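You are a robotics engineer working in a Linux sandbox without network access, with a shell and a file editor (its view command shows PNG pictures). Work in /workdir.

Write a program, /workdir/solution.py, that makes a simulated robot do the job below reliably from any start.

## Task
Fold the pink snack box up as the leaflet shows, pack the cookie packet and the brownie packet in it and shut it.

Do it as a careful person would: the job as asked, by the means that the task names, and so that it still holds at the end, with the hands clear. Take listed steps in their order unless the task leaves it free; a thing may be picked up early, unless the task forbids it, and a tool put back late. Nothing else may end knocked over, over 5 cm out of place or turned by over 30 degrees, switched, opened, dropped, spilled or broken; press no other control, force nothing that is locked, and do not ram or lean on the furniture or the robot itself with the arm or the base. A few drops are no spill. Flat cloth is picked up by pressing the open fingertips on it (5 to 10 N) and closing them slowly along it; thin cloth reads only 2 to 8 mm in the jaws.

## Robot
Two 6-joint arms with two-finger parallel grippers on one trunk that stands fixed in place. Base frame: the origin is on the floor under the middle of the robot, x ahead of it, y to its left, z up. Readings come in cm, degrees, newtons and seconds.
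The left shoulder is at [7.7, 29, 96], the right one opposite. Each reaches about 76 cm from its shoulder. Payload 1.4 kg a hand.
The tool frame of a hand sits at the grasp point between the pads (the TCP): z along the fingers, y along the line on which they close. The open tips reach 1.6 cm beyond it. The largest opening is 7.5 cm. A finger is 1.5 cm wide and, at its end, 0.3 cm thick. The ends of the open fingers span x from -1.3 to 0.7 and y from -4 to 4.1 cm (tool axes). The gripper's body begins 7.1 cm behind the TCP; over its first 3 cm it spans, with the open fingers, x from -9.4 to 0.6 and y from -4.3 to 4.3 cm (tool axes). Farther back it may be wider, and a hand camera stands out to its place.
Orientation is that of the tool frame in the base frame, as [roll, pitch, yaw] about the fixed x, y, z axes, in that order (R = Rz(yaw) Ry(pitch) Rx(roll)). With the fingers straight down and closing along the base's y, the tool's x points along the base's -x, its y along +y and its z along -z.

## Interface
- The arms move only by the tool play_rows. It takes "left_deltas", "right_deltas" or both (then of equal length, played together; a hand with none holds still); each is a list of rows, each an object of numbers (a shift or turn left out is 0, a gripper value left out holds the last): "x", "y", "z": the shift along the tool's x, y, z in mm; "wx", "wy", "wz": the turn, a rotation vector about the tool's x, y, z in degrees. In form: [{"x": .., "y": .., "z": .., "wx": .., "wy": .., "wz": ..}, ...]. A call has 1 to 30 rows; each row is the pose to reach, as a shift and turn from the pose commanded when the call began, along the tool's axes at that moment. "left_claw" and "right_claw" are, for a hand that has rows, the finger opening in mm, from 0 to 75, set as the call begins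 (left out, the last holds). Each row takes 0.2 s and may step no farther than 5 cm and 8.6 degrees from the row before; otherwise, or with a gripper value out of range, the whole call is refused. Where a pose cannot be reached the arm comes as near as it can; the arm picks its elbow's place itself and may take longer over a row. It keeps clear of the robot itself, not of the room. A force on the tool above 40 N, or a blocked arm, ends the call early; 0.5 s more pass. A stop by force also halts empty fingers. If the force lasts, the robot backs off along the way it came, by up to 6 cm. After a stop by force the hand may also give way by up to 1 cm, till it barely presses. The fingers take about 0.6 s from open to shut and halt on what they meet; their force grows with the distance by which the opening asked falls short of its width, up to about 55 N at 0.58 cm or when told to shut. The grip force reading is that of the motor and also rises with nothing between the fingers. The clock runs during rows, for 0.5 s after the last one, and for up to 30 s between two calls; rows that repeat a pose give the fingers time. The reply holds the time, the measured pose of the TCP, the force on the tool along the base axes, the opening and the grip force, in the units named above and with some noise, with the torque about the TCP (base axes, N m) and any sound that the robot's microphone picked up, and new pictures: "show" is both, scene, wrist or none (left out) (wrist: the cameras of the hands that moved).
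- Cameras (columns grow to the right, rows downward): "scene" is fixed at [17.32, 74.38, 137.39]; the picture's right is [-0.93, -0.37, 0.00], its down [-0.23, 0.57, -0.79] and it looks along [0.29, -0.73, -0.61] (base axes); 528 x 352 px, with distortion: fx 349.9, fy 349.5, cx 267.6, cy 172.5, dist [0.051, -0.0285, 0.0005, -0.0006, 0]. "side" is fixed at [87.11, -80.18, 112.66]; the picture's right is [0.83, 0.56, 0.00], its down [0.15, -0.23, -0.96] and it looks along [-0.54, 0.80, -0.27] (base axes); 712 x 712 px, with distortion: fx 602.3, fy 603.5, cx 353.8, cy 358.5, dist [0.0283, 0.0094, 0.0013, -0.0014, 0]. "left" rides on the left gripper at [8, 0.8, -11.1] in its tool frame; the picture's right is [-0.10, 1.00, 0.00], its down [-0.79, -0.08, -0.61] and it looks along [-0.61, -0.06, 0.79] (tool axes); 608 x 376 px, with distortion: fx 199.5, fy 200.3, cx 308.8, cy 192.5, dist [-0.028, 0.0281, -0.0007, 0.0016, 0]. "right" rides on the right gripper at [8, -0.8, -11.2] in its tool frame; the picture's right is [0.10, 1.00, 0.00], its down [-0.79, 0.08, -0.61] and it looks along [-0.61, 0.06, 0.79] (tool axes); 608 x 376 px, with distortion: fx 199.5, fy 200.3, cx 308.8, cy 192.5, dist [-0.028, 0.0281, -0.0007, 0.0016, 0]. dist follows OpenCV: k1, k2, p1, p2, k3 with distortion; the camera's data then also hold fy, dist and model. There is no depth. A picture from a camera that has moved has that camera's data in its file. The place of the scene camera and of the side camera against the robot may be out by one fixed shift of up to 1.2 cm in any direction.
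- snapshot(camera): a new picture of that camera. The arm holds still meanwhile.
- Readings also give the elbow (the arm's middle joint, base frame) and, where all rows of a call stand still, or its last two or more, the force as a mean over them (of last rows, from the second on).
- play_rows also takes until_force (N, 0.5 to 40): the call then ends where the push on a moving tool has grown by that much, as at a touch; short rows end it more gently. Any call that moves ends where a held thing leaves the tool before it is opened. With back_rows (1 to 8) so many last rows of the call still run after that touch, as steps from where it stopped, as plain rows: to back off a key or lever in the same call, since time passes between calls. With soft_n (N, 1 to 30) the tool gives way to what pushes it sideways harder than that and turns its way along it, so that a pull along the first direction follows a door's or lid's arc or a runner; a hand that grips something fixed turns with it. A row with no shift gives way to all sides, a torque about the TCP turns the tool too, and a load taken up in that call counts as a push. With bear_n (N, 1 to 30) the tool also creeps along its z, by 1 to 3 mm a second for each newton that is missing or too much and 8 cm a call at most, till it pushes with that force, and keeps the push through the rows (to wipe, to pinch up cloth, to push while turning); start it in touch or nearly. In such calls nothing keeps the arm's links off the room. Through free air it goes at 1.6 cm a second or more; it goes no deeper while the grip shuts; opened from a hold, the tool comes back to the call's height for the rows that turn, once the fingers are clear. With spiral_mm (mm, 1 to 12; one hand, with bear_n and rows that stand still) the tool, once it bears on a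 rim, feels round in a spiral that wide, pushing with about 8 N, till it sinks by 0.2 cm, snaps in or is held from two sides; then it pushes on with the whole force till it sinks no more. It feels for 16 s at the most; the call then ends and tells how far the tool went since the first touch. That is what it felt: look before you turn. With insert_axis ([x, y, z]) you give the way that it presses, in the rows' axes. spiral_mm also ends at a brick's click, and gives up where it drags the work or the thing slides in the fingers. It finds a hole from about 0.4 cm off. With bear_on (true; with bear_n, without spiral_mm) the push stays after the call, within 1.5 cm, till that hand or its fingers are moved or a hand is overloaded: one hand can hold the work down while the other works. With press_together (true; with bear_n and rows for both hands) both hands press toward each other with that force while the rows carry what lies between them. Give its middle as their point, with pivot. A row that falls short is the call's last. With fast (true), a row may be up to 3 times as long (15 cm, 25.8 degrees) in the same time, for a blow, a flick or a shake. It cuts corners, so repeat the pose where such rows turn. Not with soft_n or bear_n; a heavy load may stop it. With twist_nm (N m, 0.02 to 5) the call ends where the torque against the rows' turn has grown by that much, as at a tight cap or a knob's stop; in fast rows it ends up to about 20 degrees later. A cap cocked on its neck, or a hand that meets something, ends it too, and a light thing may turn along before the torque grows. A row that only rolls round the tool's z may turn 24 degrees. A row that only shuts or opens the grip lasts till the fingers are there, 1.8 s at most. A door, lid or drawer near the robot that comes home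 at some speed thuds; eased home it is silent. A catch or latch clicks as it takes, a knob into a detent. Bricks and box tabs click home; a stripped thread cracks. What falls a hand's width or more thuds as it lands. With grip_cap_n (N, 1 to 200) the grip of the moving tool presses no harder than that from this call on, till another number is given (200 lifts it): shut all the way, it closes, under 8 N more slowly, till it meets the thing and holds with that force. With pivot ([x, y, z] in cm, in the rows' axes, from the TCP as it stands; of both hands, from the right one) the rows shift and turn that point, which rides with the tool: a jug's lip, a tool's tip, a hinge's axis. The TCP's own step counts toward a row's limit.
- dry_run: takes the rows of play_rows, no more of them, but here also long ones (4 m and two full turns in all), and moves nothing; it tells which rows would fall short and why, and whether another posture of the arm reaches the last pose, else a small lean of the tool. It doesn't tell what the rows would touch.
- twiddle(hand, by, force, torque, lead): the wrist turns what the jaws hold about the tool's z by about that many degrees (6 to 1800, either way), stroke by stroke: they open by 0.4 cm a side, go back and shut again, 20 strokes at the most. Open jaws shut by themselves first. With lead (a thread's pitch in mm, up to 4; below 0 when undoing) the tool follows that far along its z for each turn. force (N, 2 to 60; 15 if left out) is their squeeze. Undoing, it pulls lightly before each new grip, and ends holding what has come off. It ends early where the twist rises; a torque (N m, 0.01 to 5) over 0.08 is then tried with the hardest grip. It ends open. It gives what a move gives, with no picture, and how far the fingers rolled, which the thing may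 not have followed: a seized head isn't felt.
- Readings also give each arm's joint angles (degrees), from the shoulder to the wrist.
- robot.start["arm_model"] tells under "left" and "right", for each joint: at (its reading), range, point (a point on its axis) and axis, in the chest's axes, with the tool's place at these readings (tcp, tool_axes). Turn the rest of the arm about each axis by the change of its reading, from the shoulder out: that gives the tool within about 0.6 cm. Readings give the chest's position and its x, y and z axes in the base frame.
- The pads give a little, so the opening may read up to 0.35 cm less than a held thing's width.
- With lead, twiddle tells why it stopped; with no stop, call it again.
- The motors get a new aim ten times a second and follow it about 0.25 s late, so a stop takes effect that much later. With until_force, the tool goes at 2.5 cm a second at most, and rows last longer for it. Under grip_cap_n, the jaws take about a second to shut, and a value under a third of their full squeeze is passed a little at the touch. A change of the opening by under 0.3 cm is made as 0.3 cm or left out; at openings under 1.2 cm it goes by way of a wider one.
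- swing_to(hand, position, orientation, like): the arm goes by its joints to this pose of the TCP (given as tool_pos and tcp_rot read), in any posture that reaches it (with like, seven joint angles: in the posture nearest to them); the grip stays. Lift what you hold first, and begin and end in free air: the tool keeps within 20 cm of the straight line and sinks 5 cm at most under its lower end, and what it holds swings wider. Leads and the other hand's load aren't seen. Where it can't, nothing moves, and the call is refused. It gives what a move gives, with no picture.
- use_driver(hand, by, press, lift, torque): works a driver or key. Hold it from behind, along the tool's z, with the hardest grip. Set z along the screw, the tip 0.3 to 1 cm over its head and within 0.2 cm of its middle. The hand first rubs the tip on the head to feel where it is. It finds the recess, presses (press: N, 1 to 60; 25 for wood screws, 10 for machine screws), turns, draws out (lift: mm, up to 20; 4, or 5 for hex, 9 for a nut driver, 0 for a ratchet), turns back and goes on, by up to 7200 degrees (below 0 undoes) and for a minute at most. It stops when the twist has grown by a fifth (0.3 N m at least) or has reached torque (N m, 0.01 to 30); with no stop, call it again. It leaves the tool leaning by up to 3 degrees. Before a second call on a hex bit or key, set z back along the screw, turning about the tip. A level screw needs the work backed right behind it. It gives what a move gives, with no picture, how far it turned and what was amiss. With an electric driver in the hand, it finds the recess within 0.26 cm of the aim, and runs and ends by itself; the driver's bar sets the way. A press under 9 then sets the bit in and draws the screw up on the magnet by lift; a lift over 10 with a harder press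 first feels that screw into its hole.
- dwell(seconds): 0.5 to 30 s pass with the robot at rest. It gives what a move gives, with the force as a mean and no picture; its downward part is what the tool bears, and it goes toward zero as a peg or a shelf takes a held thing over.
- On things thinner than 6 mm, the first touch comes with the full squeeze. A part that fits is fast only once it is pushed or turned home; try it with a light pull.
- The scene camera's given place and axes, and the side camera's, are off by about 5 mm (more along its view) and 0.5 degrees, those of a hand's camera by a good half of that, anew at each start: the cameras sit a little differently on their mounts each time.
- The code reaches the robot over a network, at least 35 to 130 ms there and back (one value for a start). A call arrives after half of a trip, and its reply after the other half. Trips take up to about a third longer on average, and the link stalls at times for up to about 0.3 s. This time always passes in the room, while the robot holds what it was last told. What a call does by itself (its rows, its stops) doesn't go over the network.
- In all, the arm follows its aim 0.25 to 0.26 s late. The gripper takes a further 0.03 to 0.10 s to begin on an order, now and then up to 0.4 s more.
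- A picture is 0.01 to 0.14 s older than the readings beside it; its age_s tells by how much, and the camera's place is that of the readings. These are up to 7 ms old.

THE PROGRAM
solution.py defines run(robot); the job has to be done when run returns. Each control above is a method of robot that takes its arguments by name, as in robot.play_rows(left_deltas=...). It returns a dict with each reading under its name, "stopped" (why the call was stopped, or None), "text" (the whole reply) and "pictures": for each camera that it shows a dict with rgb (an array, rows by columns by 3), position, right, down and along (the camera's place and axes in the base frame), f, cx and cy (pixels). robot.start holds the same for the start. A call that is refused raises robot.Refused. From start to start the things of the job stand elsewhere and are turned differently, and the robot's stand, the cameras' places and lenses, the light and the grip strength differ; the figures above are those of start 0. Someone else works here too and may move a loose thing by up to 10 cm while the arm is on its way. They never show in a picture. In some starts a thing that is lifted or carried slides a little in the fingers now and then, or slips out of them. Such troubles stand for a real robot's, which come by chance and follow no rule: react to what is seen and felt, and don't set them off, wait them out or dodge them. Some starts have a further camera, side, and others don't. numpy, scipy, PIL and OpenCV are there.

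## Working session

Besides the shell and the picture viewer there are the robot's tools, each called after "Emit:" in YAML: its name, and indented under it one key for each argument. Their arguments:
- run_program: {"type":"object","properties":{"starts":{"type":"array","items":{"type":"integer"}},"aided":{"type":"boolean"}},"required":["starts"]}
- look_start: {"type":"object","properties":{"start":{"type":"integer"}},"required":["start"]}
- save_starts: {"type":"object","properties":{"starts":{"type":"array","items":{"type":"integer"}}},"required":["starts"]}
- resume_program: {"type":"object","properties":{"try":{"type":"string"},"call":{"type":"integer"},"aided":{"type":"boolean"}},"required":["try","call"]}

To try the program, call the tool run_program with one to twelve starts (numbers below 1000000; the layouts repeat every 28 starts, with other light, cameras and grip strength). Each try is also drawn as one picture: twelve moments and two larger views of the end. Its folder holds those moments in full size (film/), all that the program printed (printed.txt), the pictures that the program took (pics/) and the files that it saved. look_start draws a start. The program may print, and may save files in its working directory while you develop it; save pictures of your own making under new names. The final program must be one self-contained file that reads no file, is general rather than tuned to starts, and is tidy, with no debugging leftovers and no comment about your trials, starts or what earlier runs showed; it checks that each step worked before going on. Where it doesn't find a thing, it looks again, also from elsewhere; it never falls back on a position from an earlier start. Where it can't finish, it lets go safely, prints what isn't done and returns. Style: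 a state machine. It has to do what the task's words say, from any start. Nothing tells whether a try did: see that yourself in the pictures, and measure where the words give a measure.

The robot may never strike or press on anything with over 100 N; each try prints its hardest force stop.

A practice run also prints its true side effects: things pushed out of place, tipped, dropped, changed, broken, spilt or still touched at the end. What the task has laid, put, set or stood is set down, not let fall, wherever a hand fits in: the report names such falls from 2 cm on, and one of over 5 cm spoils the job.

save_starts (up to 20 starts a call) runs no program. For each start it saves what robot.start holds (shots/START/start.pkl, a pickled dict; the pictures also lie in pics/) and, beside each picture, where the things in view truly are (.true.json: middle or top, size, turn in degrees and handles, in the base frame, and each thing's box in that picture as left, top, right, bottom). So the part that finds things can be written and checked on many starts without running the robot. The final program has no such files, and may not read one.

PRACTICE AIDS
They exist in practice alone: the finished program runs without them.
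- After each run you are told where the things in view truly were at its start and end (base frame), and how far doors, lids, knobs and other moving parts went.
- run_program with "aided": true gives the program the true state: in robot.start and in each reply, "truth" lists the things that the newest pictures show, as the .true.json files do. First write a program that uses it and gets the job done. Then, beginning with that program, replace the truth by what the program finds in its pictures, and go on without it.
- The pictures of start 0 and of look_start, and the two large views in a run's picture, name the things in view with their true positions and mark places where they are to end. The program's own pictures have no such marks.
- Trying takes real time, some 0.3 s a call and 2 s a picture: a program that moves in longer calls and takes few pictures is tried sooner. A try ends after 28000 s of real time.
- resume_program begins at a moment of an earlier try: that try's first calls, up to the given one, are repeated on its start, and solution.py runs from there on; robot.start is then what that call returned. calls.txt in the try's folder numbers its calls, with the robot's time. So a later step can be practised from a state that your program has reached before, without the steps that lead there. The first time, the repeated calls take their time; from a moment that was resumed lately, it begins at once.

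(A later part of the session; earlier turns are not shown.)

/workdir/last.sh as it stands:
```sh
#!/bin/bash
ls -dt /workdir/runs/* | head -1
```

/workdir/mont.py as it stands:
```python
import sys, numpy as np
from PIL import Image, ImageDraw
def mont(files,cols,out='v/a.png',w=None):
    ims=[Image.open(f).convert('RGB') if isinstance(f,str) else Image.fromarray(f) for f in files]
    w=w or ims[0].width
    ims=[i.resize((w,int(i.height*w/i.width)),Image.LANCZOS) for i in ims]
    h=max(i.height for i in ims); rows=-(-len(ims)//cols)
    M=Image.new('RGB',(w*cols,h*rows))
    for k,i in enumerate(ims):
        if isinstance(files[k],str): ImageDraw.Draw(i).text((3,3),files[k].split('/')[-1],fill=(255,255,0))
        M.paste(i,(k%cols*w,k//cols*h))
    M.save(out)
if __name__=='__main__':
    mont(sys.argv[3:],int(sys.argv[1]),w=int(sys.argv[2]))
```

```bash
cd /workdir && cat src/see.py src/arm.py
```

```text
# ---------------------------------------------------------------- seeing
class View:
    """One picture with its lens, and the images that edges are sought in."""

    def __init__(self, name, picture):
        self.name, self.rgb = name, np.ascontiguousarray(picture['rgb'][..., :3])
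        self.f = np.array([picture['f'], picture.get('fy', picture['f'])])
        self.c = np.array([picture['cx'], picture['cy']])
        self.dist = np.array(picture.get('dist', np.zeros(5)), float)
        axes = np.column_stack([picture['right'], picture['down'], picture['along']])
        self.given = pose(Rotation.from_matrix(axes).as_matrix(), picture['position'])
        self.size = np.array(self.rgb.shape[1::-1])
        im = cv2.GaussianBlur(self.rgb.astype(np.float32), (0, 0), 0.7)
        self.red = im[..., 0] - im[..., 1]
        self.light = np.log(im[..., 0] + im[..., 1] + im[..., 2] + 15)
        self.pink = pink_mask(im).astype(np.float32)
        self.nudge = np.zeros(6)
        self.joints = None
        self.balls = np.zeros((0, 4))

    def project(self, T, X):
        P = (X - T[:3, 3]) @ T[:3, :3]
        z = np.maximum(P[..., 2], 0.2)
        x, y = P[..., 0] / z, P[..., 1] / z
        k1, k2, p1, p2, k3 = self.dist
        r = np.minimum(x * x + y * y, 4.0)
        s = 1 + r * (k1 + r * (k2 + r * k3))
        u = np.stack([x * s + 2 * p1 * x * y + p2 * (r + 2 * x * x), y * s + p1 * (r + 2 * y * y) + 2 * p2 * x * y], -1)
        return np.where(P[..., 2:] > 0.2, u * self.f + self.c, -1e4)

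    def slopes(self, T, X):
        """How the pixels move with the points: n x 2 x 3."""
        u = self.project(T, X)
        return np.stack([(self.project(T, X + 0.01 * e) - u) * 100 for e in np.eye(3)], -1)

    def rays(self, T, pixels):
        K = np.array([[self.f[0], 0, self.c[0]], [0, self.f[1], self.c[1]], [0, 0, 1]])
        x = cv2.undistortPoints(np.asarray(pixels, float).reshape(-1, 1, 2), K, self.dist).reshape(-1, 2)
        return np.c_[x, np.ones(len(x))] @ T[:3, :3].T

    def within(self, u, margin=3):
        return ((u > margin) & (u < self.size - 1 - margin)).all(-1)

    def hidden(self, T, X, margin=0.25):
        """Which points lie behind the robot."""
        d = X - T[:3, 3]
        length = np.linalg.norm(d, axis=1, keepdims=True)
        c = self.balls[:, :3] - T[:3, 3]
        along = (d / length) @ c.T
        across = (c * c).sum(1) - along ** 2
        reach = self.balls[:, 3] * 1.15 + margin
        return ((along > 3.0) & (along < length + 0.5 * reach) & (across < reach ** 2)).any(1)

    def top_view(self, T, image, xs, ys, z):
        X = np.stack(np.broadcast_arrays(xs[:, None], ys[None, :], z), -1)
        u = self.project(T, X).astype(np.float32)
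        return cv2.remap(image, u[..., 0], u[..., 1], cv2.INTER_LINEAR), self.within(u, 1), X


def sample(image, u):
    u = np.clip(u, -5, 5000).astype(np.float32)
    return cv2.remap(image, u[..., 0], u[..., 1], cv2.INTER_LINEAR, borderMode=cv2.BORDER_REPLICATE)


def pink_mask(im):
    r, g, b = im[..., 0] + 1, im[..., 1] + 1, im[..., 2] + 1
    return (r > 70) & (g < 0.88 * r) & (g > 0.42 * r) & (b > 0.85 * g) & (b < 1.03 * r)


def shifted(T, x):
    return T @ pose(from_turn(x[:3]), x[3:6])


class World:
    """What is known of the box and of the cameras' and joints' errors, as one Gaussian estimate."""
    OFFSET = {'left': slice(0, 6), 'right': slice(6, 12)}
    MOUNT = {'left': slice(12, 18), 'right': slice(18, 24), 'scene': slice(24, 30), 'side': slice(30, 36)}
    TABLE, PLACE, TIP, FOLD = 36, slice(37, 40), slice(40, 43), slice(43, 43 + len(HINGES))
    SIZE = 43 + len(HINGES)
    NUDGE = np.array([0.3, 0.3, 0.3, 0.15, 0.15, 0.15])

    def __init__(self, start):
        self.x = np.zeros(self.SIZE)
        self.x[self.TABLE] = 76.0
        spread = ([1.5, 1.5, 2, 3, 3, 3] * 2 + [0.4, 0.4, 0.4, 0.25, 0.25, 0.25] * 2 + [0.5, 0.5, 0.5, 0.8, 0.8, 1.0] * 2
                  + [0.5, 50, 50, 90, 0.01, 0.01, 0.01] + [0.01] * len(HINGES))
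        self.P = np.diag(np.square(spread))
        self.lens = {s: inv(read_pose(start, s)) @ View(s, start['pictures'][s]).given for s in BASE}

    def box(self, x=None):
        x = self.x if x is None else x
        (px, py, yaw), (a, b, lift) = x[self.PLACE], x[self.TIP]
        return pose(rot(UP, yaw) @ from_turn([a, b, 0]), [px, py, x[self.TABLE] + lift])

    def frames(self, x=None):
        x = self.x if x is None else x
        return panel_frames(self.box(x), x[self.FOLD])

    def index(self, name):
        return self.FOLD.start + HINGES.index(name)

    def angle(self, name):
        return float(self.x[self.index(name)])

    def doubt(self, name):
        return math.sqrt(self.P[self.index(name), self.index(name)])

    def forget(self, i, value, spread):
        self.x[i] = value
        self.P[i, :] = self.P[:, i] = 0
        self.P[i, i] = spread ** 2

    def expect(self, spread=10.0, **angles):
        for name, value in angles.items():
            self.forget(self.index(name), value, spread)

    def loosen(self, shift=0.5, turn=2.0):
        i = np.arange(self.SIZE)[self.PLACE]
        self.P[i, i] += np.square([shift, shift, turn])

    def camera(self, view, x=None, nudge=None):
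        x = self.x if x is None else x
        T = view.given
        if view.name in BASE:
            T = forward(view.name, view.joints + x[self.OFFSET[view.name]])[0] @ self.lens[view.name]
        return shifted(shifted(T, x[self.MOUNT[view.name]]), view.nudge if nudge is None else nudge)

    def rim(self, view, T, frames, angles):
        """The rim points that this view should show: place, panel, pixel, normal in the picture, kind."""
        F = frames[RIM_PANEL]
        X = np.einsum('nij,nj->ni', F[:, :3, :3], RIM_POINT) + F[:, :3, 3]
        N = np.einsum('nij,nj->ni', F[:, :3, :3], RIM_NORMAL)
        Z = F[:, :3, 2]
        along = np.cross(Z, N)
        sight = X - T[:3, 3]
        sight /= np.linalg.norm(sight, axis=1, keepdims=True)
        facing = (Z * sight).sum(1)
        out = np.cross(along, sight) * np.sign(facing)[:, None]
        spread = np.linalg.norm(out, axis=1, keepdims=True)
        out /= np.maximum(spread, 1e-6)
        crease = RIM_JOINED >= 0
        N2 = np.einsum('nij,nj->ni', frames[RIM_JOINED][:, :3, :3], RIM_NORMAL)
        bent = np.abs(angles[RIM_JOINED - 1])
        behind = crease & ((N2 * out).sum(1) < 0)
        X = X + np.where(crease[:, None], np.where(behind[:, None], out, -Z * np.sign(facing)[:, None]),
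                         Z * np.sign((Z * out).sum(1))[:, None]) * CARD / 2
        u = view.project(T, X)
        keep = view.within(u) & (spread[:, 0] > 0.3) & (np.abs(facing) > 0.08) & (~crease | behind) & (~crease | (bent > 25))
        i = np.nonzero(keep)[0]
        i = i[~view.hidden(T, X[i])]
        depth = np.linalg.norm(X[i] - T[:3, 3], axis=1)
        step = (out[i] * (depth / view.f[0] * 2.5)[:, None])
        _, share = first_hit(frames, T[:3, 3], X[i] - 0.2 * step)
        beyond, far = first_hit(frames, T[:3, 3], X[i] + step)
        free = share > 1 - 0.45 / np.maximum(np.abs(facing[i]), 0.3) / depth
        gap = (beyond < 0) | (RIM_SLOT[i] & (beyond == 0))
        free &= gap | ((far - 1) * depth > 0.7)
        i, gap = i[free], gap[free]
        t = view.project(T, X[i] + 0.05 * along[i]) - u[i]
        n = np.c_[t[:, 1], -t[:, 0]] / np.linalg.norm(t, axis=1, keepdims=True)
        n *= np.sign(((view.project(T, X[i] + 0.05 * out[i]) - u[i]) * n).sum(1))[:, None]
        return X[i], RIM_PANEL[i], u[i], n, gap, np.minimum(1.0, np.linalg.norm(t, axis=1) * 9 / 5)

    @staticmethod
    def seek(view, u, n, gap, reach):
        """Along each normal, the offset of the likeliest edge within its reach, and whether there is one."""
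        most = int(np.ceil(reach.max())) + 3
        s = np.arange(-most, most + 0.1, 0.5)
        Q = u[:, None] + n[:, None] * s[None, :, None]
        t = np.c_[-n[:, 1], n[:, 0]][:, None] * 1.3
        red, light = ((sample(im, Q) + sample(im, Q + t) + sample(im, Q - t)) / 3 for im in (view.red, view.light))
        pink = sample(view.pink, Q) * view.within(Q, 1)
        s = s[5:-5]
        level = np.maximum(red[:, :-10], 25)
        cut = (red[:, 3:-7] - red[:, 7:-3]) / level * (red[:, 10:] < 0.6 * level) * view.within(Q[:, 10:], 1)
        shade = np.abs(light[:, 3:-7] - light[:, 7:-3]) * pink[:, 10:]
        strength = np.where(gap[:, None], cut / 0.22, shade / 0.035) * pink[:, :-10]
        score = np.minimum(strength, 2.0 + 0.1 * strength) * np.exp(-0.7 * (s / reach[:, None]) ** 2)
        peak = np.zeros_like(strength, bool)
        peak[:, 1:-1] = (strength[:, 1:-1] >= strength[:, :-2]) & (strength[:, 1:-1] > strength[:, 2:])
        score *= peak & (np.abs(s) <= reach[:, None]) & (strength > 1)
        k = np.clip(score.argmax(1), 1, len(s) - 2)
        i = np.arange(len(k))
        a, b, c = strength[i, k - 1], strength[i, k], strength[i, k + 1]
        return s[k] + 0.5 * np.clip(0.5 * (a - c) / np.minimum(a - 2 * b + c, -1e-6), -0.5, 0.5), score[i, k] > 0

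    def jacobian(self, view, x, nudge, X, panel, frames):
        """How points on the panels move, as the camera sees it, with the estimate and the view's own nudge."""
        J = np.zeros((len(X), 3, self.SIZE + 6))
        T, B = self.camera(view, x, nudge), frames[0]
        own = list(range(self.SIZE)[self.MOUNT[view.name]]) + list(range(self.SIZE, self.SIZE + 6))
        if view.name in BASE:
            own += list(range(self.SIZE)[self.OFFSET[view.name]])
        for j in own:
            y = np.r_[x, nudge]
            y[j] += 0.01
            J[:, :, j] = (apply(T @ inv(self.camera(view, y[:-6], y[-6:])), X) - X) * 100
        for j in range(self.TABLE, self.FOLD.start):
            y = x.copy()
            y[j] += 0.01
            J[:, :, j] = (apply(self.box(y) @ inv(B), X) - X) * 100
        for k in range(1, len(NAMES)):
            moved = CARRIES[k, panel]
            axis, pivot = frames[k][:3, :3] @ AXIS[k], apply(frames[k], PIVOT[k])
            J[moved, :, self.FOLD.start + k - 1] = np.cross(axis, X[moved] - pivot) * math.pi / 180
        return J

    def fit(self, views, rounds=9, guess=None):
        """Bring the estimate to the edges in these views. Gives it, its covariance and how well it agrees."""
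        m = self.SIZE
        mean = np.r_[self.x, np.zeros(6 * len(views))]
        P = np.zeros((len(mean),) * 2)
        P[:m, :m] = self.P
        P[m:, m:] = np.diag(np.concatenate([(self.NUDGE * (1 if v.name in BASE else 0.05)) ** 2 for v in views]))
        prior, y, C = np.linalg.inv(P), mean.copy(), P
        if guess is not None:
            y[:m] = guess
        for turn in range(rounds):
            H, g = prior.copy(), prior @ (mean - y)
            frames = self.frames(y[:m])
            seen, agreed = np.zeros(len(NAMES)), np.zeros(len(NAMES))
            for k, view in enumerate(views):
                cols = np.r_[:m, m + 6 * k:m + 6 * k + 6]
                T = self.camera(view, y[:m], y[cols[-6:]])
                X, panel, u, n, gap, weight = self.rim(view, T, frames, y[self.FOLD])
                if len(X) < 3:
                    continue
                J = self.jacobian(view, y[:m], y[cols[-6:]], X, panel, frames)
                J = np.einsum('ni,nij,njk->nk', n, view.slopes(T, X), J)
                spread = np.sqrt(np.maximum(((J @ P[np.ix_(cols, cols)]) * J).sum(1), 0))
                reach = np.clip(2.5 * np.minimum(spread, 14) * 0.62 ** turn, 2.5, 35)
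                d, found = self.seek(view, u, n, gap, reach)
                noise = np.where(gap, 1.0, 1.6) * np.maximum(1.0, reach / 3)
                w = found * weight / noise ** 2 / (1 + (d / np.maximum(0.9, reach / 2.5)) ** 2)
                H[np.ix_(cols, cols)] += J.T @ (J * w[:, None])
                g[cols] += J.T @ (w * d)
                np.add.at(seen, panel, weight * np.where(gap, 1.0, 0.5))
                np.add.at(agreed, panel, weight * np.where(gap, 1.0, 0.5) * found * (np.abs(d) < 1.6))
            C = np.linalg.inv(H)
            y = y + C @ g
        return {'x': y[:m], 'P': (C[:m, :m] + C[:m, :m].T) / 2, 'nudges': y[m:].reshape(-1, 6), 'seen': seen,
                'agreed': agreed, 'share': agreed.sum() / max(seen.sum(), 1.0)}

    def accept(self, fit, views):
        self.x, self.P = fit['x'], fit['P']
        for view, nudge in zip(views, fit['nudges']):
            view.nudge = nudge

    def fit_tips(self, view, opening):
        """Correct a hand camera's mount by where its own fingertips show against the card."""
        side, count = view.name, 0
        cols = np.arange(self.SIZE)[self.MOUNT[side]]
        for sign in ((-1, 1) if opening > 1 else (0,)):
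            X = np.array([[0.72, sign * (opening / 2 + 0.14), 1.6]])
            at = lambda m: view.project(shifted(self.lens[side], m), X)[0]
            u = at(self.x[cols])
            corner = np.round(u).astype(int) - (14, 14)
            patch = view.rgb[corner[1]:corner[1] + 30, corner[0]:corner[0] + 29, 0].astype(np.float32)
            rim = np.r_[patch[:3].ravel(), patch[:12, :2].ravel(), patch[:12, -2:].ravel()]
            dark, bright = np.percentile(patch, 3), np.median(rim)
            if rim.min() < 0.75 * bright or bright < 2 * dark:
                continue
            mask = cv2.resize(patch, None, fx=4, fy=4, interpolation=cv2.INTER_CUBIC) < (dark + bright) / 2
            ys, xs = np.nonzero(mask)
            top = ys < ys.min() + 8
            if len(ys) < 300 or np.ptp(xs[top]) > 36:
                continue
            found = corner + (np.array([xs[top].mean(), ys.min()]) + 0.5) / 4 - 0.5
            J = np.zeros((2, self.SIZE))
            J[:, cols] = np.array([(at(self.x[cols] + 0.01 * e) - u) * 100 for e in np.eye(6)]).T
            K = self.P @ J.T @ np.linalg.inv(J @ self.P @ J.T + np.eye(2) * 0.5 ** 2)
            self.x = self.x + K @ (found - u)
            self.P = self.P - K @ J @ self.P
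            count += 1
        return count


# ---------------------------------------------------------------- moving
STIFFNESS = np.array([80.0, 80.0, 80.0, 10.0, 10.0, 10.0]) * math.pi / 180    # N m per degree
FRICTION = np.array([0.27, 0.9, 0.75, 0.72, 0.75, 0.66])                      # degrees of lag
TIP = np.array([0.0, 0.0, 1.6])


class Step:
    """A pose to pass through, with the force that the fingertips are to exert there."""

    def __init__(self, T, force=(0, 0, 0), at=TIP):
        self.T, self.force, self.at = T, np.array(force, float), np.array(at, float)

    def toward(self, other, s):
        at = other.at if other.force.any() else self.at
        A, B = self.T @ pose(None, at), other.T @ pose(None, at)
        return Step(blend(A, B, s) @ pose(None, -at), self.force + s * (other.force - self.force), at)


class Arm:
    """Turns true poses and forces into commands for a soft arm with joint friction."""

    def __init__(self, side, world, start):
        self.side, self.world = side, world
        self.command = read_pose(start, side)
        self.joints = solve_arm(side, self.command)[0]
        self.opening = start[side + '_gripper_width']
        self.lag, self.sag = np.zeros(6), np.zeros(6)
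        self.nudge, self.nudged_at = np.zeros(6), self.joints
        self.wanted = self.joints
        self.goal = Step(self.pose())

    def local(self, joints):
        """The part of the last picture's correction that still holds at these joint angles."""
        fade = math.exp(-np.sum(((joints - self.nudged_at) / 40.0) ** 2))
        M = shifted(self.world.lens[self.side], self.world.x[World.MOUNT[self.side]])
        return shifted(M, self.nudge * fade) @ inv(M)

    def pose(self):
        return forward(self.side, self.joints + self.world.x[World.OFFSET[self.side]])[0] @ self.local(self.joints)

    def joints_for(self, T):
        offset = self.world.x[World.OFFSET[self.side]]
        q = solve_arm(self.side, T)[0] - offset
        return solve_arm(self.side, T @ inv(self.local(q)))[0] - offset

    def strain(self, q, step):
        T, J = forward(self.side, q)
        return J.T @ np.r_[step.force, np.cross(T[:3, :3] @ step.at / 100, step.force)] / STIFFNESS

    def plan(self, steps):
        commands = []
        for step in steps:
            q = self.joints_for(step.T)
            self.lag = np.clip(self.lag + 8 * (q - self.wanted), -FRICTION, FRICTION)
            self.wanted, self.goal = q, step
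            aimed = np.clip(q + self.lag + self.sag + self.strain(q, step), LIMITS[:, 0] + 0.5, LIMITS[:, 1] - 0.5)
            commands.append(forward(self.side, aimed)[0])
        return commands

    def rows(self, commands):
        back, rows = inv(self.command), []
        for T in commands:
            D = back @ T
            rows.append(dict(zip(('x', 'y', 'z', 'wx', 'wy', 'wz'), map(float, np.r_[D[:3, 3] * 10, turn_of(D[:3, :3])]))))
        self.command = commands[-1]
        return rows

    def learn_sag(self):
        """In free air, what is left between the wanted and the reached joint angles is sag."""
        error = self.wanted - self.joints
        self.sag = np.clip(self.sag + error * (np.abs(self.lag) > 0.8 * FRICTION), -1.0, 1.0)
        self.wanted = self.joints

    def force(self):
        """The force that the fingertips exert, from how far the joints stand off their command."""
        T, J = forward(self.side, self.joints)
        off = solve_arm(self.side, self.command)[0] - self.joints - self.sag - self.lag
        lever = T[:3, :3] @ self.goal.at / 100
        A = (J[:3] + np.cross(J[3:].T, lever).T).T / STIFFNESS[:, None]
        return np.linalg.lstsq(A, off, rcond=None)[0]


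class Rig:
    """The robot's two arms and cameras, and what has been seen with them."""

    def __init__(self, robot):
        self.robot, self.reply = robot, robot.start
        self.world = World(robot.start)
        self.arms = {s: Arm(s, self.world, robot.start) for s in BASE}
        self.heard = []

    def take(self, reply):
        self.reply = reply
        for side, arm in self.arms.items():
            arm.joints = solve_arm(side, read_pose(reply, side))[0]
            arm.opening = reply[side + '_gripper_width']
        return reply

    def swing(self, side, T):
        arm = self.arms[side]
        q = arm.joints_for(T)
        C = forward(side, q)[0]
        angles = Rotation.from_matrix(C[:3, :3]).as_euler('xyz', degrees=True)
        self.take(self.robot.swing_to(hand=side, position=C[:3, 3].tolist(), orientation=angles.tolist()))
        arm.command, arm.goal, arm.wanted = C, Step(T), arm.joints
        arm.lag, arm.sag = np.clip(q - arm.joints, -FRICTION, FRICTION), np.zeros(6)

    def move(self, paths, speed=12.0, turn=30.0, claws=None, rest=1, **options):
        """Lead the hands through these steps together; speed in cm and turn in degrees a second."""
        claws = claws or {}
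        paths = {s: [p if isinstance(p, Step) else Step(p) for p in (path if isinstance(path, list) else [path])]
                 for s, path in paths.items()}
        for side in claws:
            paths.setdefault(side, [self.arms[side].goal])
        count = max(len(p) for p in paths.values())
        paths = {s: [self.arms[s].goal] + p + [p[-1]] * (count - len(p)) for s, p in paths.items()}
        shares = [max(max(np.linalg.norm(apply(p[i].T, TIP) - apply(p[i + 1].T, TIP)) / speed,
                          np.linalg.norm(turn_of(p[i].T[:3, :3].T @ p[i + 1].T[:3, :3])) / turn,
                          np.linalg.norm(p[i].force - p[i + 1].force) / 15, 1e-3) for p in paths.values()) / 0.2
                  for i in range(count)]
        ends = np.r_[0, np.cumsum(shares)]
        marks = np.interp(np.linspace(0, ends[-1], math.ceil(ends[-1]) + 1)[1:], ends, np.arange(count + 1))
        parts = [(min(int(m), count - 1), m - min(int(m), count - 1)) for m in marks] + [(count - 1, 1.0)] * rest
        commands = {s: self.arms[s].plan([p[i].toward(p[i + 1], k) for i, k in parts]) for s, p in paths.items()}
        return self.play(commands, claws, **options)

    def play(self, commands, claws, **options):
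        dense = {s: [] for s in commands}
        for i in range(len(next(iter(commands.values())))):
            last = {s: dense[s][-1] if i else self.arms[s].command for s in commands}
            n = max(math.ceil(max(np.linalg.norm(last[s][:3, 3] - c[i][:3, 3]) / 4.8,
                                  np.linalg.norm(turn_of(last[s][:3, :3].T @ c[i][:3, :3])) / 8.3, 0.1))
                    for s, c in commands.items())
            for s, c in commands.items():
                dense[s] += [blend(last[s], c[i], (k + 1) / n) for k in range(n)]
        for k in range(0, len(next(iter(dense.values()))), 30):
            call = {s + '_deltas': self.arms[s].rows(c[k:k + 30]) for s, c in dense.items()}
            call.update({s + '_claw': float(np.clip(w * 10, 0, 75)) for s, w in claws.items()})
            if self.take(self.robot.play_rows(**call, **options))['stopped']:
                for side in commands:
                    arm = self.arms[side]
                    arm.command, arm.wanted, arm.goal = read_pose(self.reply, side), arm.joints, Step(arm.pose())
                return False
        return True

    def miss(self, side):
        arm = self.arms[side]
        return apply(arm.goal.T, arm.goal.at) - apply(arm.pose(), arm.goal.at)

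    def settle(self, side, within=0.12, tries=3):
        """In free air: correct the command until the fingertips are where they should be."""
        arm = self.arms[side]
        for _ in range(tries):
            arm.learn_sag()
            if np.linalg.norm(self.miss(side)) < within:
                break
            self.play({side: arm.plan([arm.goal] * 2)}, {})

    def balls(self):
        return np.vstack([arm_balls(s, a.pose(), a.opening) for s, a in self.arms.items()])

    def view(self, camera):
        view = View(camera, self.robot.snapshot(camera=camera)['pictures'][camera])
        if camera in BASE:
            arm = self.arms[camera]
            view.joints = arm.joints = solve_arm(camera, view.given @ inv(self.world.lens[camera]))[0]
        view.balls = self.balls()
        return view

    def adopt(self, fit, views):
        self.world.accept(fit, views)
        for view in views:
            if view.name in BASE:
                self.arms[view.name].nudge, self.arms[view.name].nudged_at = view.nudge, view.joints

    def look(self, *cameras):
        views = [self.view(c) for c in cameras]
        for view in views:
            if view.name in BASE:
                self.world.fit_tips(view, self.arms[view.name].opening)
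        fit = self.world.fit(views)
        self.adopt(fit, views)
        return fit, views
```

```bash
cd /workdir && cat src/dev.py src/devv.py fake.py
```

```text
import pickle, os, builtins
from PIL import Image
np.set_printoptions(precision=2, suppress=True, linewidth=160)
_out = open('out.txt', 'w') if 'runs' in os.getcwd() else None
def print(*a, **k):
    builtins.print(*a, file=_out, flush=True)
TRUE = {'front wall':'front','back wall':'back','right front ear':'ear_fR','left front ear':'ear_fL','right back ear':'ear_bR','left back ear':'ear_bL','right outer wall':'outerR','left outer wall':'outerL','right wall top':'topR','left wall top':'topL','right inner wall':'innerR','left inner wall':'innerL','lid':'lid','right lid wing':'wingR','left lid wing':'wingL','tuck flap':'tuck'}
def truth_of(rep):
    out = {}
    for t in rep.get('truth') or []:
        n = t['name']
        out['box' if n == 'pink snack box' else TRUE.get(n[15:], n)] = t
    return out
def tline(rep, only=None):
    t = truth_of(rep); b = t.get('box')
    return (f"[{b['centre'][0]},{b['centre'][1]} {b['yaw']:.0f}" + (f" t{b['tilt']} z{b['centre'][2]}" if b['tilt'] else '') + '] ' if b else '') + ' '.join(f"{k}={t[k]['now']:.0f}" for k in HINGES if k in t and abs(t[k]['now']) > 0.5)
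class Spy:
    def __init__(s, robot): s.robot = robot; s.start = robot.start; s.log = [dict(robot.start, call='start', n=0)]; s.n = 0; s.rig = None
    def __getattr__(s, name):
        def f(**k):
            r = getattr(s.robot, name)(**k); s.n += 1
            e = dict(r, call=name, n=s.n, wall=time.time())
            if s.rig: e['cmd'] = {h: a.command.copy() for h, a in s.rig.arms.items()}; e['x'] = s.rig.world.x.copy(); e['P'] = s.rig.world.P.astype('f4') if name == 'snapshot' else None
            s.log.append(e)
            if r.get('stopped'): print(s.n, 'STOP', r['stopped'])
            for l in r['text'].split('\n'):
                if ('sound' in l or 'heard' in l or 'click' in l or 'thud' in l or 'short' in l) : print(s.n, '  >>', l[:150])
            return r
        return f
def brief(g, h, tag='', at=None):
    a = g.arms[h]; B = g.world.box(); at = a.goal.at if at is None else at
    print(g.robot.n, tag, h[0], 'tip', np.round(apply(inv(B) @ a.pose(), at), 2), 'F', np.round(B[:3, :3].T @ a.force(), 1), 'w', round(a.opening, 1), tline(g.reply))
def use_truth(g, spread=2.0):
    for k, t in truth_of(g.reply).items():
        if k in HINGES: g.world.expect(spread if abs(t['now']) > 0.5 else 0.3, **{k: t['now']})
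def shot(g, *cams, tag=''):
    fit, views = g.look(*cams)
    for v in views: Image.fromarray(overlay(g.world, v, 1)).save(f'o{g.robot.n:03d}_{v.name}_{tag}.jpg', quality=90)
    return fit
def down(p, yaw=0, tilt=0, head=None):
    R = rot(UP, yaw) @ np.diag([-1.0, 1, -1]); a = math.radians(yaw if head is None else head)
    return pose(rot([math.sin(a), -math.cos(a), 0], tilt) @ R, p)
def tip(R, p, off=TIP): return pose(R, np.asarray(p, float) - R @ np.asarray(off, float))
def dev_begin(g):
    W = g.world; b = truth_of(g.reply)['box']
    for i, v in zip(range(37, 40), (*b['centre'][:2], b['yaw'])): W.forget(i, v, 0.4)
    for h in BASE: g.swing(h, g.arms[h].pose())
    c = np.array(b['centre'])
    for h, sg in (('right', -1), ('left', 1)):
        hd = math.degrees(math.atan2(c[1]-sg*30, c[0]-6)); dist = math.hypot(c[1]-sg*30, c[0]-6); t0 = np.clip((dist-38)*2, 8, 35)
        if h == 'right': g.move({'left': down((28, 42, 97))}, speed=20)
        for k, (yaw, z, w) in enumerate(((0, 12, 7.5), (55, 9, 0), (-55, 9, 7.5))):
            T = down(c + (0, 0, z), hd+yaw, t0, hd); T[:3, 3] += -T[:3, 0]*[3, 3, 0]
            g.move({h: T}, speed=20, turn=40, claws={h: w}); f = shot(g, h, tag='cal')
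        if h == 'right': g.move({'right': down((30, -22, 95), 30, 10)}, speed=20, turn=40)
    print('cal', W.x[:12], W.x[36:40])
def run(robot):
    s = Spy(robot); g = Rig(s); s.rig = g
    try: exp(g)
    finally: pickle.dump(s.log, open('log.pkl', 'wb'))
def overlay(W, view, scale=2, x=None):
    T = W.camera(view, x); fr = W.frames(x); im = cv2.resize(view.rgb, None, fx=scale, fy=scale, interpolation=cv2.INTER_CUBIC)
    X, panel, u, n, gap, w = W.rim(view, T, fr, (W.x if x is None else x)[W.FOLD])
    if len(X):
        d, found = W.seek(view, u, n, gap, np.full(len(u), 3.0))
        for a, g_, f, dd in zip(u, gap, found, d):
            cv2.circle(im, tuple(int(v) for v in (a+0.5)*scale), 2 if scale > 1 else 1, ((0,255,0) if g_ else (0,255,255)) if f and abs(dd) < 1.6 else ((255,0,0) if g_ else (255,160,0)), -1)
    return im
# kinematic stand-in: checks that a program runs and that its poses are reachable
import pickle, sys, json, numpy as np
import solution as S
from scipy.spatial.transform import Rotation
class Fake:
    def __init__(s,st):
        s.start=pickle.load(open(f'shots/{st}/start.pkl','rb'))
        s.start['truth']=json.load(open(f'shots/{st}/pics/000_scene.true.json'))['things']
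        s.r=dict(s.start); s.T={h:S.read_pose(s.r,h) for h in S.BASE}; s.t=0; s.n=0
        s.lens={h:S.inv(s.T[h])@S.View(h,s.r['pictures'][h]).given for h in S.BASE}
    def rep(s):
        for h,T in s.T.items(): s.r[h+'_tool_pos']=T[:3,3].tolist(); s.r[h+'_tcp_rot']=Rotation.from_matrix(T[:3,:3]).as_euler('xyz',degrees=True).tolist()
        s.r['time']=s.t; s.n+=1; return dict(s.r)
    def play_rows(s,**k):
        P={}
        for h in S.BASE:
            if h+'_deltas' in k:
                P[h]=[s.T[h]@S.pose(S.from_turn([r['wx'],r['wy'],r['wz']]),np.array([r['x'],r['y'],r['z']])/10) for r in k[h+'_deltas']]
                w=min(P[h],key=lambda T:S.slack(h,T))
                if S.slack(h,w)<2: print('call',s.n+1,h,'slack',round(S.slack(h,w),1),S.solve_arm(h,w)[0].round())
                s.T[h]=P[h][-1]; n=len(P[h])
            if h+'_claw' in k: s.r[h+'_gripper_width']=k[h+'_claw']/10
        g=99;lo=99;sh=99
        for i in range(n):
            a,b=(S.arm_balls(h,P[h][i] if h in P else s.T[h],s.r[h+'_gripper_width']) for h in S.BASE)
            g=min(g,(np.linalg.norm(a[:,None,:3]-b[None,:,:3],axis=-1)-a[:,3:]-b[:,3]).min())
            c=np.vstack([a[42:-8],b[42:-8]]); lo=min(lo,(c[:,2]-c[:,3]-76).min())
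            sh=min(sh,(np.hypot(np.maximum(c[:,0]-14,0),np.maximum(c[:,2]-89.5,0))-c[:,3]).min())
        if g<1 or lo<0.5 or sh<2: print('call',s.n+1,'arms gap %.1f table %.1f shelf %.1f'%(g,lo,sh))
        s.t+=0.2*n+0.6; return s.rep()
    def swing_to(s,hand,position,orientation):
        s.T[hand]=S.pose(Rotation.from_euler('xyz',orientation,degrees=True).as_matrix(),position); return s.rep()
    def snapshot(s,camera):
        p=dict(s.start['pictures'][camera]); p['rgb']=p['rgb']*0; s.n+=1; s.t+=1.5
        if camera in S.BASE:
            C=s.T[camera]@s.lens[camera]; p.update(position=C[:3,3],right=C[:3,0],down=C[:3,1],along=C[:3,2])
        return dict(pictures={camera:p},text='',stopped=None)
    def dwell(s,seconds): s.t+=seconds; return s.rep()
S.brief=lambda *a,**k:None
S.shot=lambda g,*c,**k:[g.robot.snapshot(camera=x) for x in c]
f=Fake(int(sys.argv[1])); s=S.Spy(f); g=S.Rig(s); S.exp(g); print('time',f.t,'calls',f.n)
```

Emit:
run_program:
  starts: [21]
  aided: true

```text
start 21: the program ran to its end; ended at 137 s after 59 calls; force stops 0; side effects: snack box is still touched; picture: runs/007_start21/film.png
truly, at the start (base frame, cm): pink snack box middle [37.5, 7.9, 76.1], turned -97.0 degrees; cookie packet middle [48.5, -13.7, 77.6], turned -103.0 degrees; pink snack box inside top [37.9, 7.9, 76.3], turned -97.0 degrees; brownie packet middle [46.4, -22.2, 77.6], turned -103.0 degrees; pink snack box front wall middle [28.8, 9.0, 76.1], turned to 0.0 degrees (shut 90.0, open 0.0); pink snack box right front ear middle [27.6, -2.2, 76.1], turned to -0.0 degrees (shut 90.0, open 0.0); pink snack box left front ear middle [30.2, 20.1, 76.1], turned to -0.0 degrees (shut 90.0, open 0.0); pink snack box right outer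 wall middle [36.1, -3.5, 76.1], turned to 0.0 degrees (shut 90.0, open 0.0); pink snack box right wall top middle [35.8, -6.4, 76.1], turned to 0.0 degrees (shut 90.0, open 0.0); pink snack box left outer wall middle [38.8, 19.4, 76.1], turned to 0.0 degrees (shut 90.0, open 0.0); pink snack box right inner wall middle [35.4, -9.4, 76.1], turned to 0.0 degrees (shut 90.0, open 0.0); pink snack box back wall middle [46.2, 6.9, 76.1], turned to -0.0 degrees (shut 90.0, open 0.0); pink snack box left wall top middle [39.2, 22.3, 76.1], turned to 0.0 degrees (shut 90.0, open 0.0); pink snack box right back ear middle [44.8, -4.2, 76.1], turned to 0.0 degrees (shut 90.0, open 0.0); pink snack box left inner wall middle [39.5, 25.2, 76.1], turned to 0.0 degrees (shut 90.0, open 0.0); pink snack box left back ear middle [47.4, 18.0, 76.1], turned to 0.0 degrees (shut 90.0, open 0.0)
truly, at the end (base frame, cm): pink snack box middle [37.7, 8.0, 76.1], turned -98.0 degrees; cookie packet middle [48.5, -13.7, 77.6], turned -103.0 degrees; pink snack box inside top [38.1, 8.0, 76.3], turned -98.0 degrees; brownie packet middle [46.4, -22.2, 77.6], turned -103.0 degrees; pink snack box right outer wall middle [36.2, -3.4, 76.2], turned to 0.1 degrees (shut 90.0, open 0.0); pink snack box left front ear middle [30.6, 20.3, 76.2], turned to -0.0 degrees (shut 90.0, open 0.0); pink snack box front wall middle [29.0, 9.2, 76.2], turned to 0.0 degrees (shut 90.0, open 0.0); pink snack box right wall top middle [35.8, -6.3, 76.2], turned to -0.0 degrees (shut 90.0, open 0.0); pink snack box right back ear middle [44.8, -4.2, 76.2], turned to 0.1 degrees (shut 90.0, open 0.0); pink snack box right inner wall middle [35.4, -9.2, 76.2], turned to -0.0 degrees (shut 90.0, open 0.0);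 pink snack box back wall middle [46.4, 6.9, 76.2], turned to 0.0 degrees (shut 90.0, open 0.0); pink snack box left outer wall middle [39.2, 19.4, 76.2], turned to 0.0 degrees (shut 90.0, open 0.0); pink snack box right front ear middle [27.6, -1.9, 76.2], turned to 0.0 degrees (shut 90.0, open 0.0); pink snack box left wall top middle [39.6, 22.4, 76.2], turned to -0.0 degrees (shut 90.0, open 0.0); pink snack box left inner wall middle [40.0, 25.3, 76.2], turned to -0.0 degrees (shut 90.0, open 0.0); pink snack box right lid wing middle [53.9, -3.9, 76.2], turned to 0.0 degrees (shut 90.0, open 0.0)
truly, parts that move: pink snack box front wall turns from 90 (shut) to 0 (open) degrees: 0 at the start, 0 to 0 on the way, 0 at the end; pink snack box right front ear turns from 90 (shut) to 0 (open) degrees: -0 at the start, -0 to -0 on the way, 0 at the end; pink snack box left front ear turns from 90 (shut) to 0 (open) degrees: -0 at the start, -0 to -0 on the way, -0 at the end; pink snack box right outer wall turns from 90 (shut) to 0 (open) degrees: 0 at the start, 0 to 0.1 on the way, 0.1 at the end; pink snack box right wall top turns from 90 (shut) to 0 (open) degrees: 0 at the start, 0 to 0 on the way, -0 at the end; pink snack box left outer wall turns from 90 (shut) to 0 (open) degrees: 0 at the start, 0 to 0.1 on the way, 0 at the end; pink snack box right inner wall turns from 90 (shut) to 0 (open) degrees: 0 at the start, 0 to 0 on the way, -0 at the end; pink snack box back wall turns from 90 (shut) to 0 (open) degrees: -0 at the start, -0 to -0 on the way, 0 at the end
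```

```bash
cd /workdir && cat $(./last.sh)/out.txt; ls $(./last.sh); python3 mont.py 3 608 $(./last.sh)/o*.jpg
```

```text
cal [-1.65 -0.73  0.55 -2.15  2.8  -1.15 -0.12  0.24 -0.25  0.54 -1.88  0.36] [ 76.08  37.87   7.74 -97.07]
18  r tip [7.13 2.91 2.92] F [-0.4  0.1 -0.1] w 0.0 [37.5,7.9 -97] 
20  r tip [7.   3.06 3.  ] F [ 0.1 -0.   0.1] w 0.0 [37.5,7.9 -97] 
21  r tip [7.62 2.3  0.12] F [-2.   1.3 -4.6] w 0.0 [37.5,7.9 -97] 
22  r tip [ 7.84  2.16 -0.16] F [ -1.4   0.7 -15.6] w 0.0 [37.5,7.9 -97] 
26  l tip [ -5.88 -10.14   3.16] F [-0.2  0.1  0.1] w 4.0 [37.5,7.9 -97] 
27  l tip [ -5.61 -10.2    3.31] F [-0.4  0.1  0. ] w 4.0 [37.5,7.9 -97] 
28  l tip [ -5.81 -10.12   1.51] F [-0.5  0.3 -0.8] w 4.0 [37.5,7.9 -97] 
31  l tip [-6.01 -9.91  1.54] F [ 0.  -0.1 -0.1] w 4.0 [37.5,7.9 -97] 
32  l tip [ -6.27 -12.13   0.11] F [ 0.1  0.6 -3.5] w 4.0 [37.5,7.9 -97] 
33  l tip [ -6.2  -12.16   0.22] F [-0.1  0.8 -3.9] w 4.0 [37.5,7.9 -97] 
34 1 l tip [ -6.16 -12.11   0.22] F [-0.3  3.4 -6.2] w 4.0 [37.5,8.0 -97] 
35 3 l tip [ -6.12 -12.05   0.21] F [-0.3  5.3 -6. ] w 4.0 [37.5,8.0 -97] 
36 6 l tip [ -5.78 -10.95   0.49] F [-0.2  6.6 -4.3] w 4.0 [37.7,8.0 -98] 
37  l tip [ -5.65 -11.28   0.46] F [-0.3  6.5 -4.2] w 4.0 [37.7,8.0 -98] 
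38 3 l tip [-4.12 -7.46  2.18] F [-0.6  1.5 -2.8] w 4.0 [37.7,8.0 -98] 
39 6 l tip [-4.55 -7.95  2.13] F [-0.1  1.  -2.1] w 4.0 [37.7,8.0 -98] 
40 10 l tip [-4.8  -8.51  2.13] F [-0.1  0.6 -1.6] w 4.0 [37.7,8.0 -98] 
41 15 l tip [-5.33 -9.57  2.  ] F [-0.   0.2 -1.4] w 4.0 [37.7,8.0 -98] 
42 25 l tip [ -5.78 -10.39   2.25] F [-0.4  0.4 -2.2] w 4.0 [37.7,8.0 -98] 
43 45 l tip [-5.89 -9.25  3.12] F [-0.2  0.2 -1. ] w 4.0 [37.7,8.0 -98] 
45 50 l tip [-5.88 -8.68  3.14] F [-0.2  0.2 -0.8] w 4.0 [37.7,8.0 -98] 
46 back l tip [ -5.9  -10.26   1.23] F [-0.2  0.4 -1.5] w 4.0 [37.7,8.0 -98] 
47 dwell l tip [ -5.95 -10.34   1.18] F [-0.1  0.2 -1. ] w 4.0 [37.7,8.0 -98] 
48 70 l tip [-5.95 -7.52  3.8 ] F [-0.1  0.2 -0.4] w 4.0 [37.7,8.0 -98] 
49 back l tip [ -6.01 -10.32   1.21] F [-0.1  0.2 -1.2] w 4.0 [37.7,8.0 -98] 
50 dwell l tip [ -5.98 -10.31   1.19] F [-0.1  0.  -0.8] w 4.0 [37.7,8.0 -98] 
51 90 l tip [-5.87 -6.22  4.2 ] F [-0.3  0.5 -1.9] w 4.0 [37.7,8.0 -98] 
52 back l tip [ -5.98 -10.32   1.36] F [-0.4  1.  -3. ] w 4.0 [37.7,8.0 -98] 
53 dwell l tip [ -5.97 -10.31   1.33] F [-0.4  0.8 -2.5] w 4.0 [37.7,8.0 -98] 
54 110 l tip [-5.92 -4.81  3.86] F [-0.1  0.1 -0.8] w 4.0 [37.7,8.0 -98] 
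55 back l tip [ -6.02 -10.4    1.15] F [-0.2  0.1 -0.3] w 4.0 [37.7,8.0 -98] 
56 dwell l tip [ -6.01 -10.41   1.12] F [-0.2 -0.1 -0. ] w 4.0 [37.7,8.0 -98] 
59 dwell l tip [ -6.14 -10.59   0.95] F [ 0.1 -0.4  1.1] w 4.0 [37.7,8.0 -98] 
calls.txt
film
film.png
log.pkl
o005_right_cal.jpg
o007_right_cal.jpg
o009_right_cal.jpg
o012_left_cal.jpg
o014_left_cal.jpg
o016_left_cal.jpg
o027_left_.jpg
o033_left_.jpg
o037_left_.jpg
o044_left_.jpg
o058_left_.jpg
o058_scene_.jpg
out.txt
pics
printed.txt
solution.py
```

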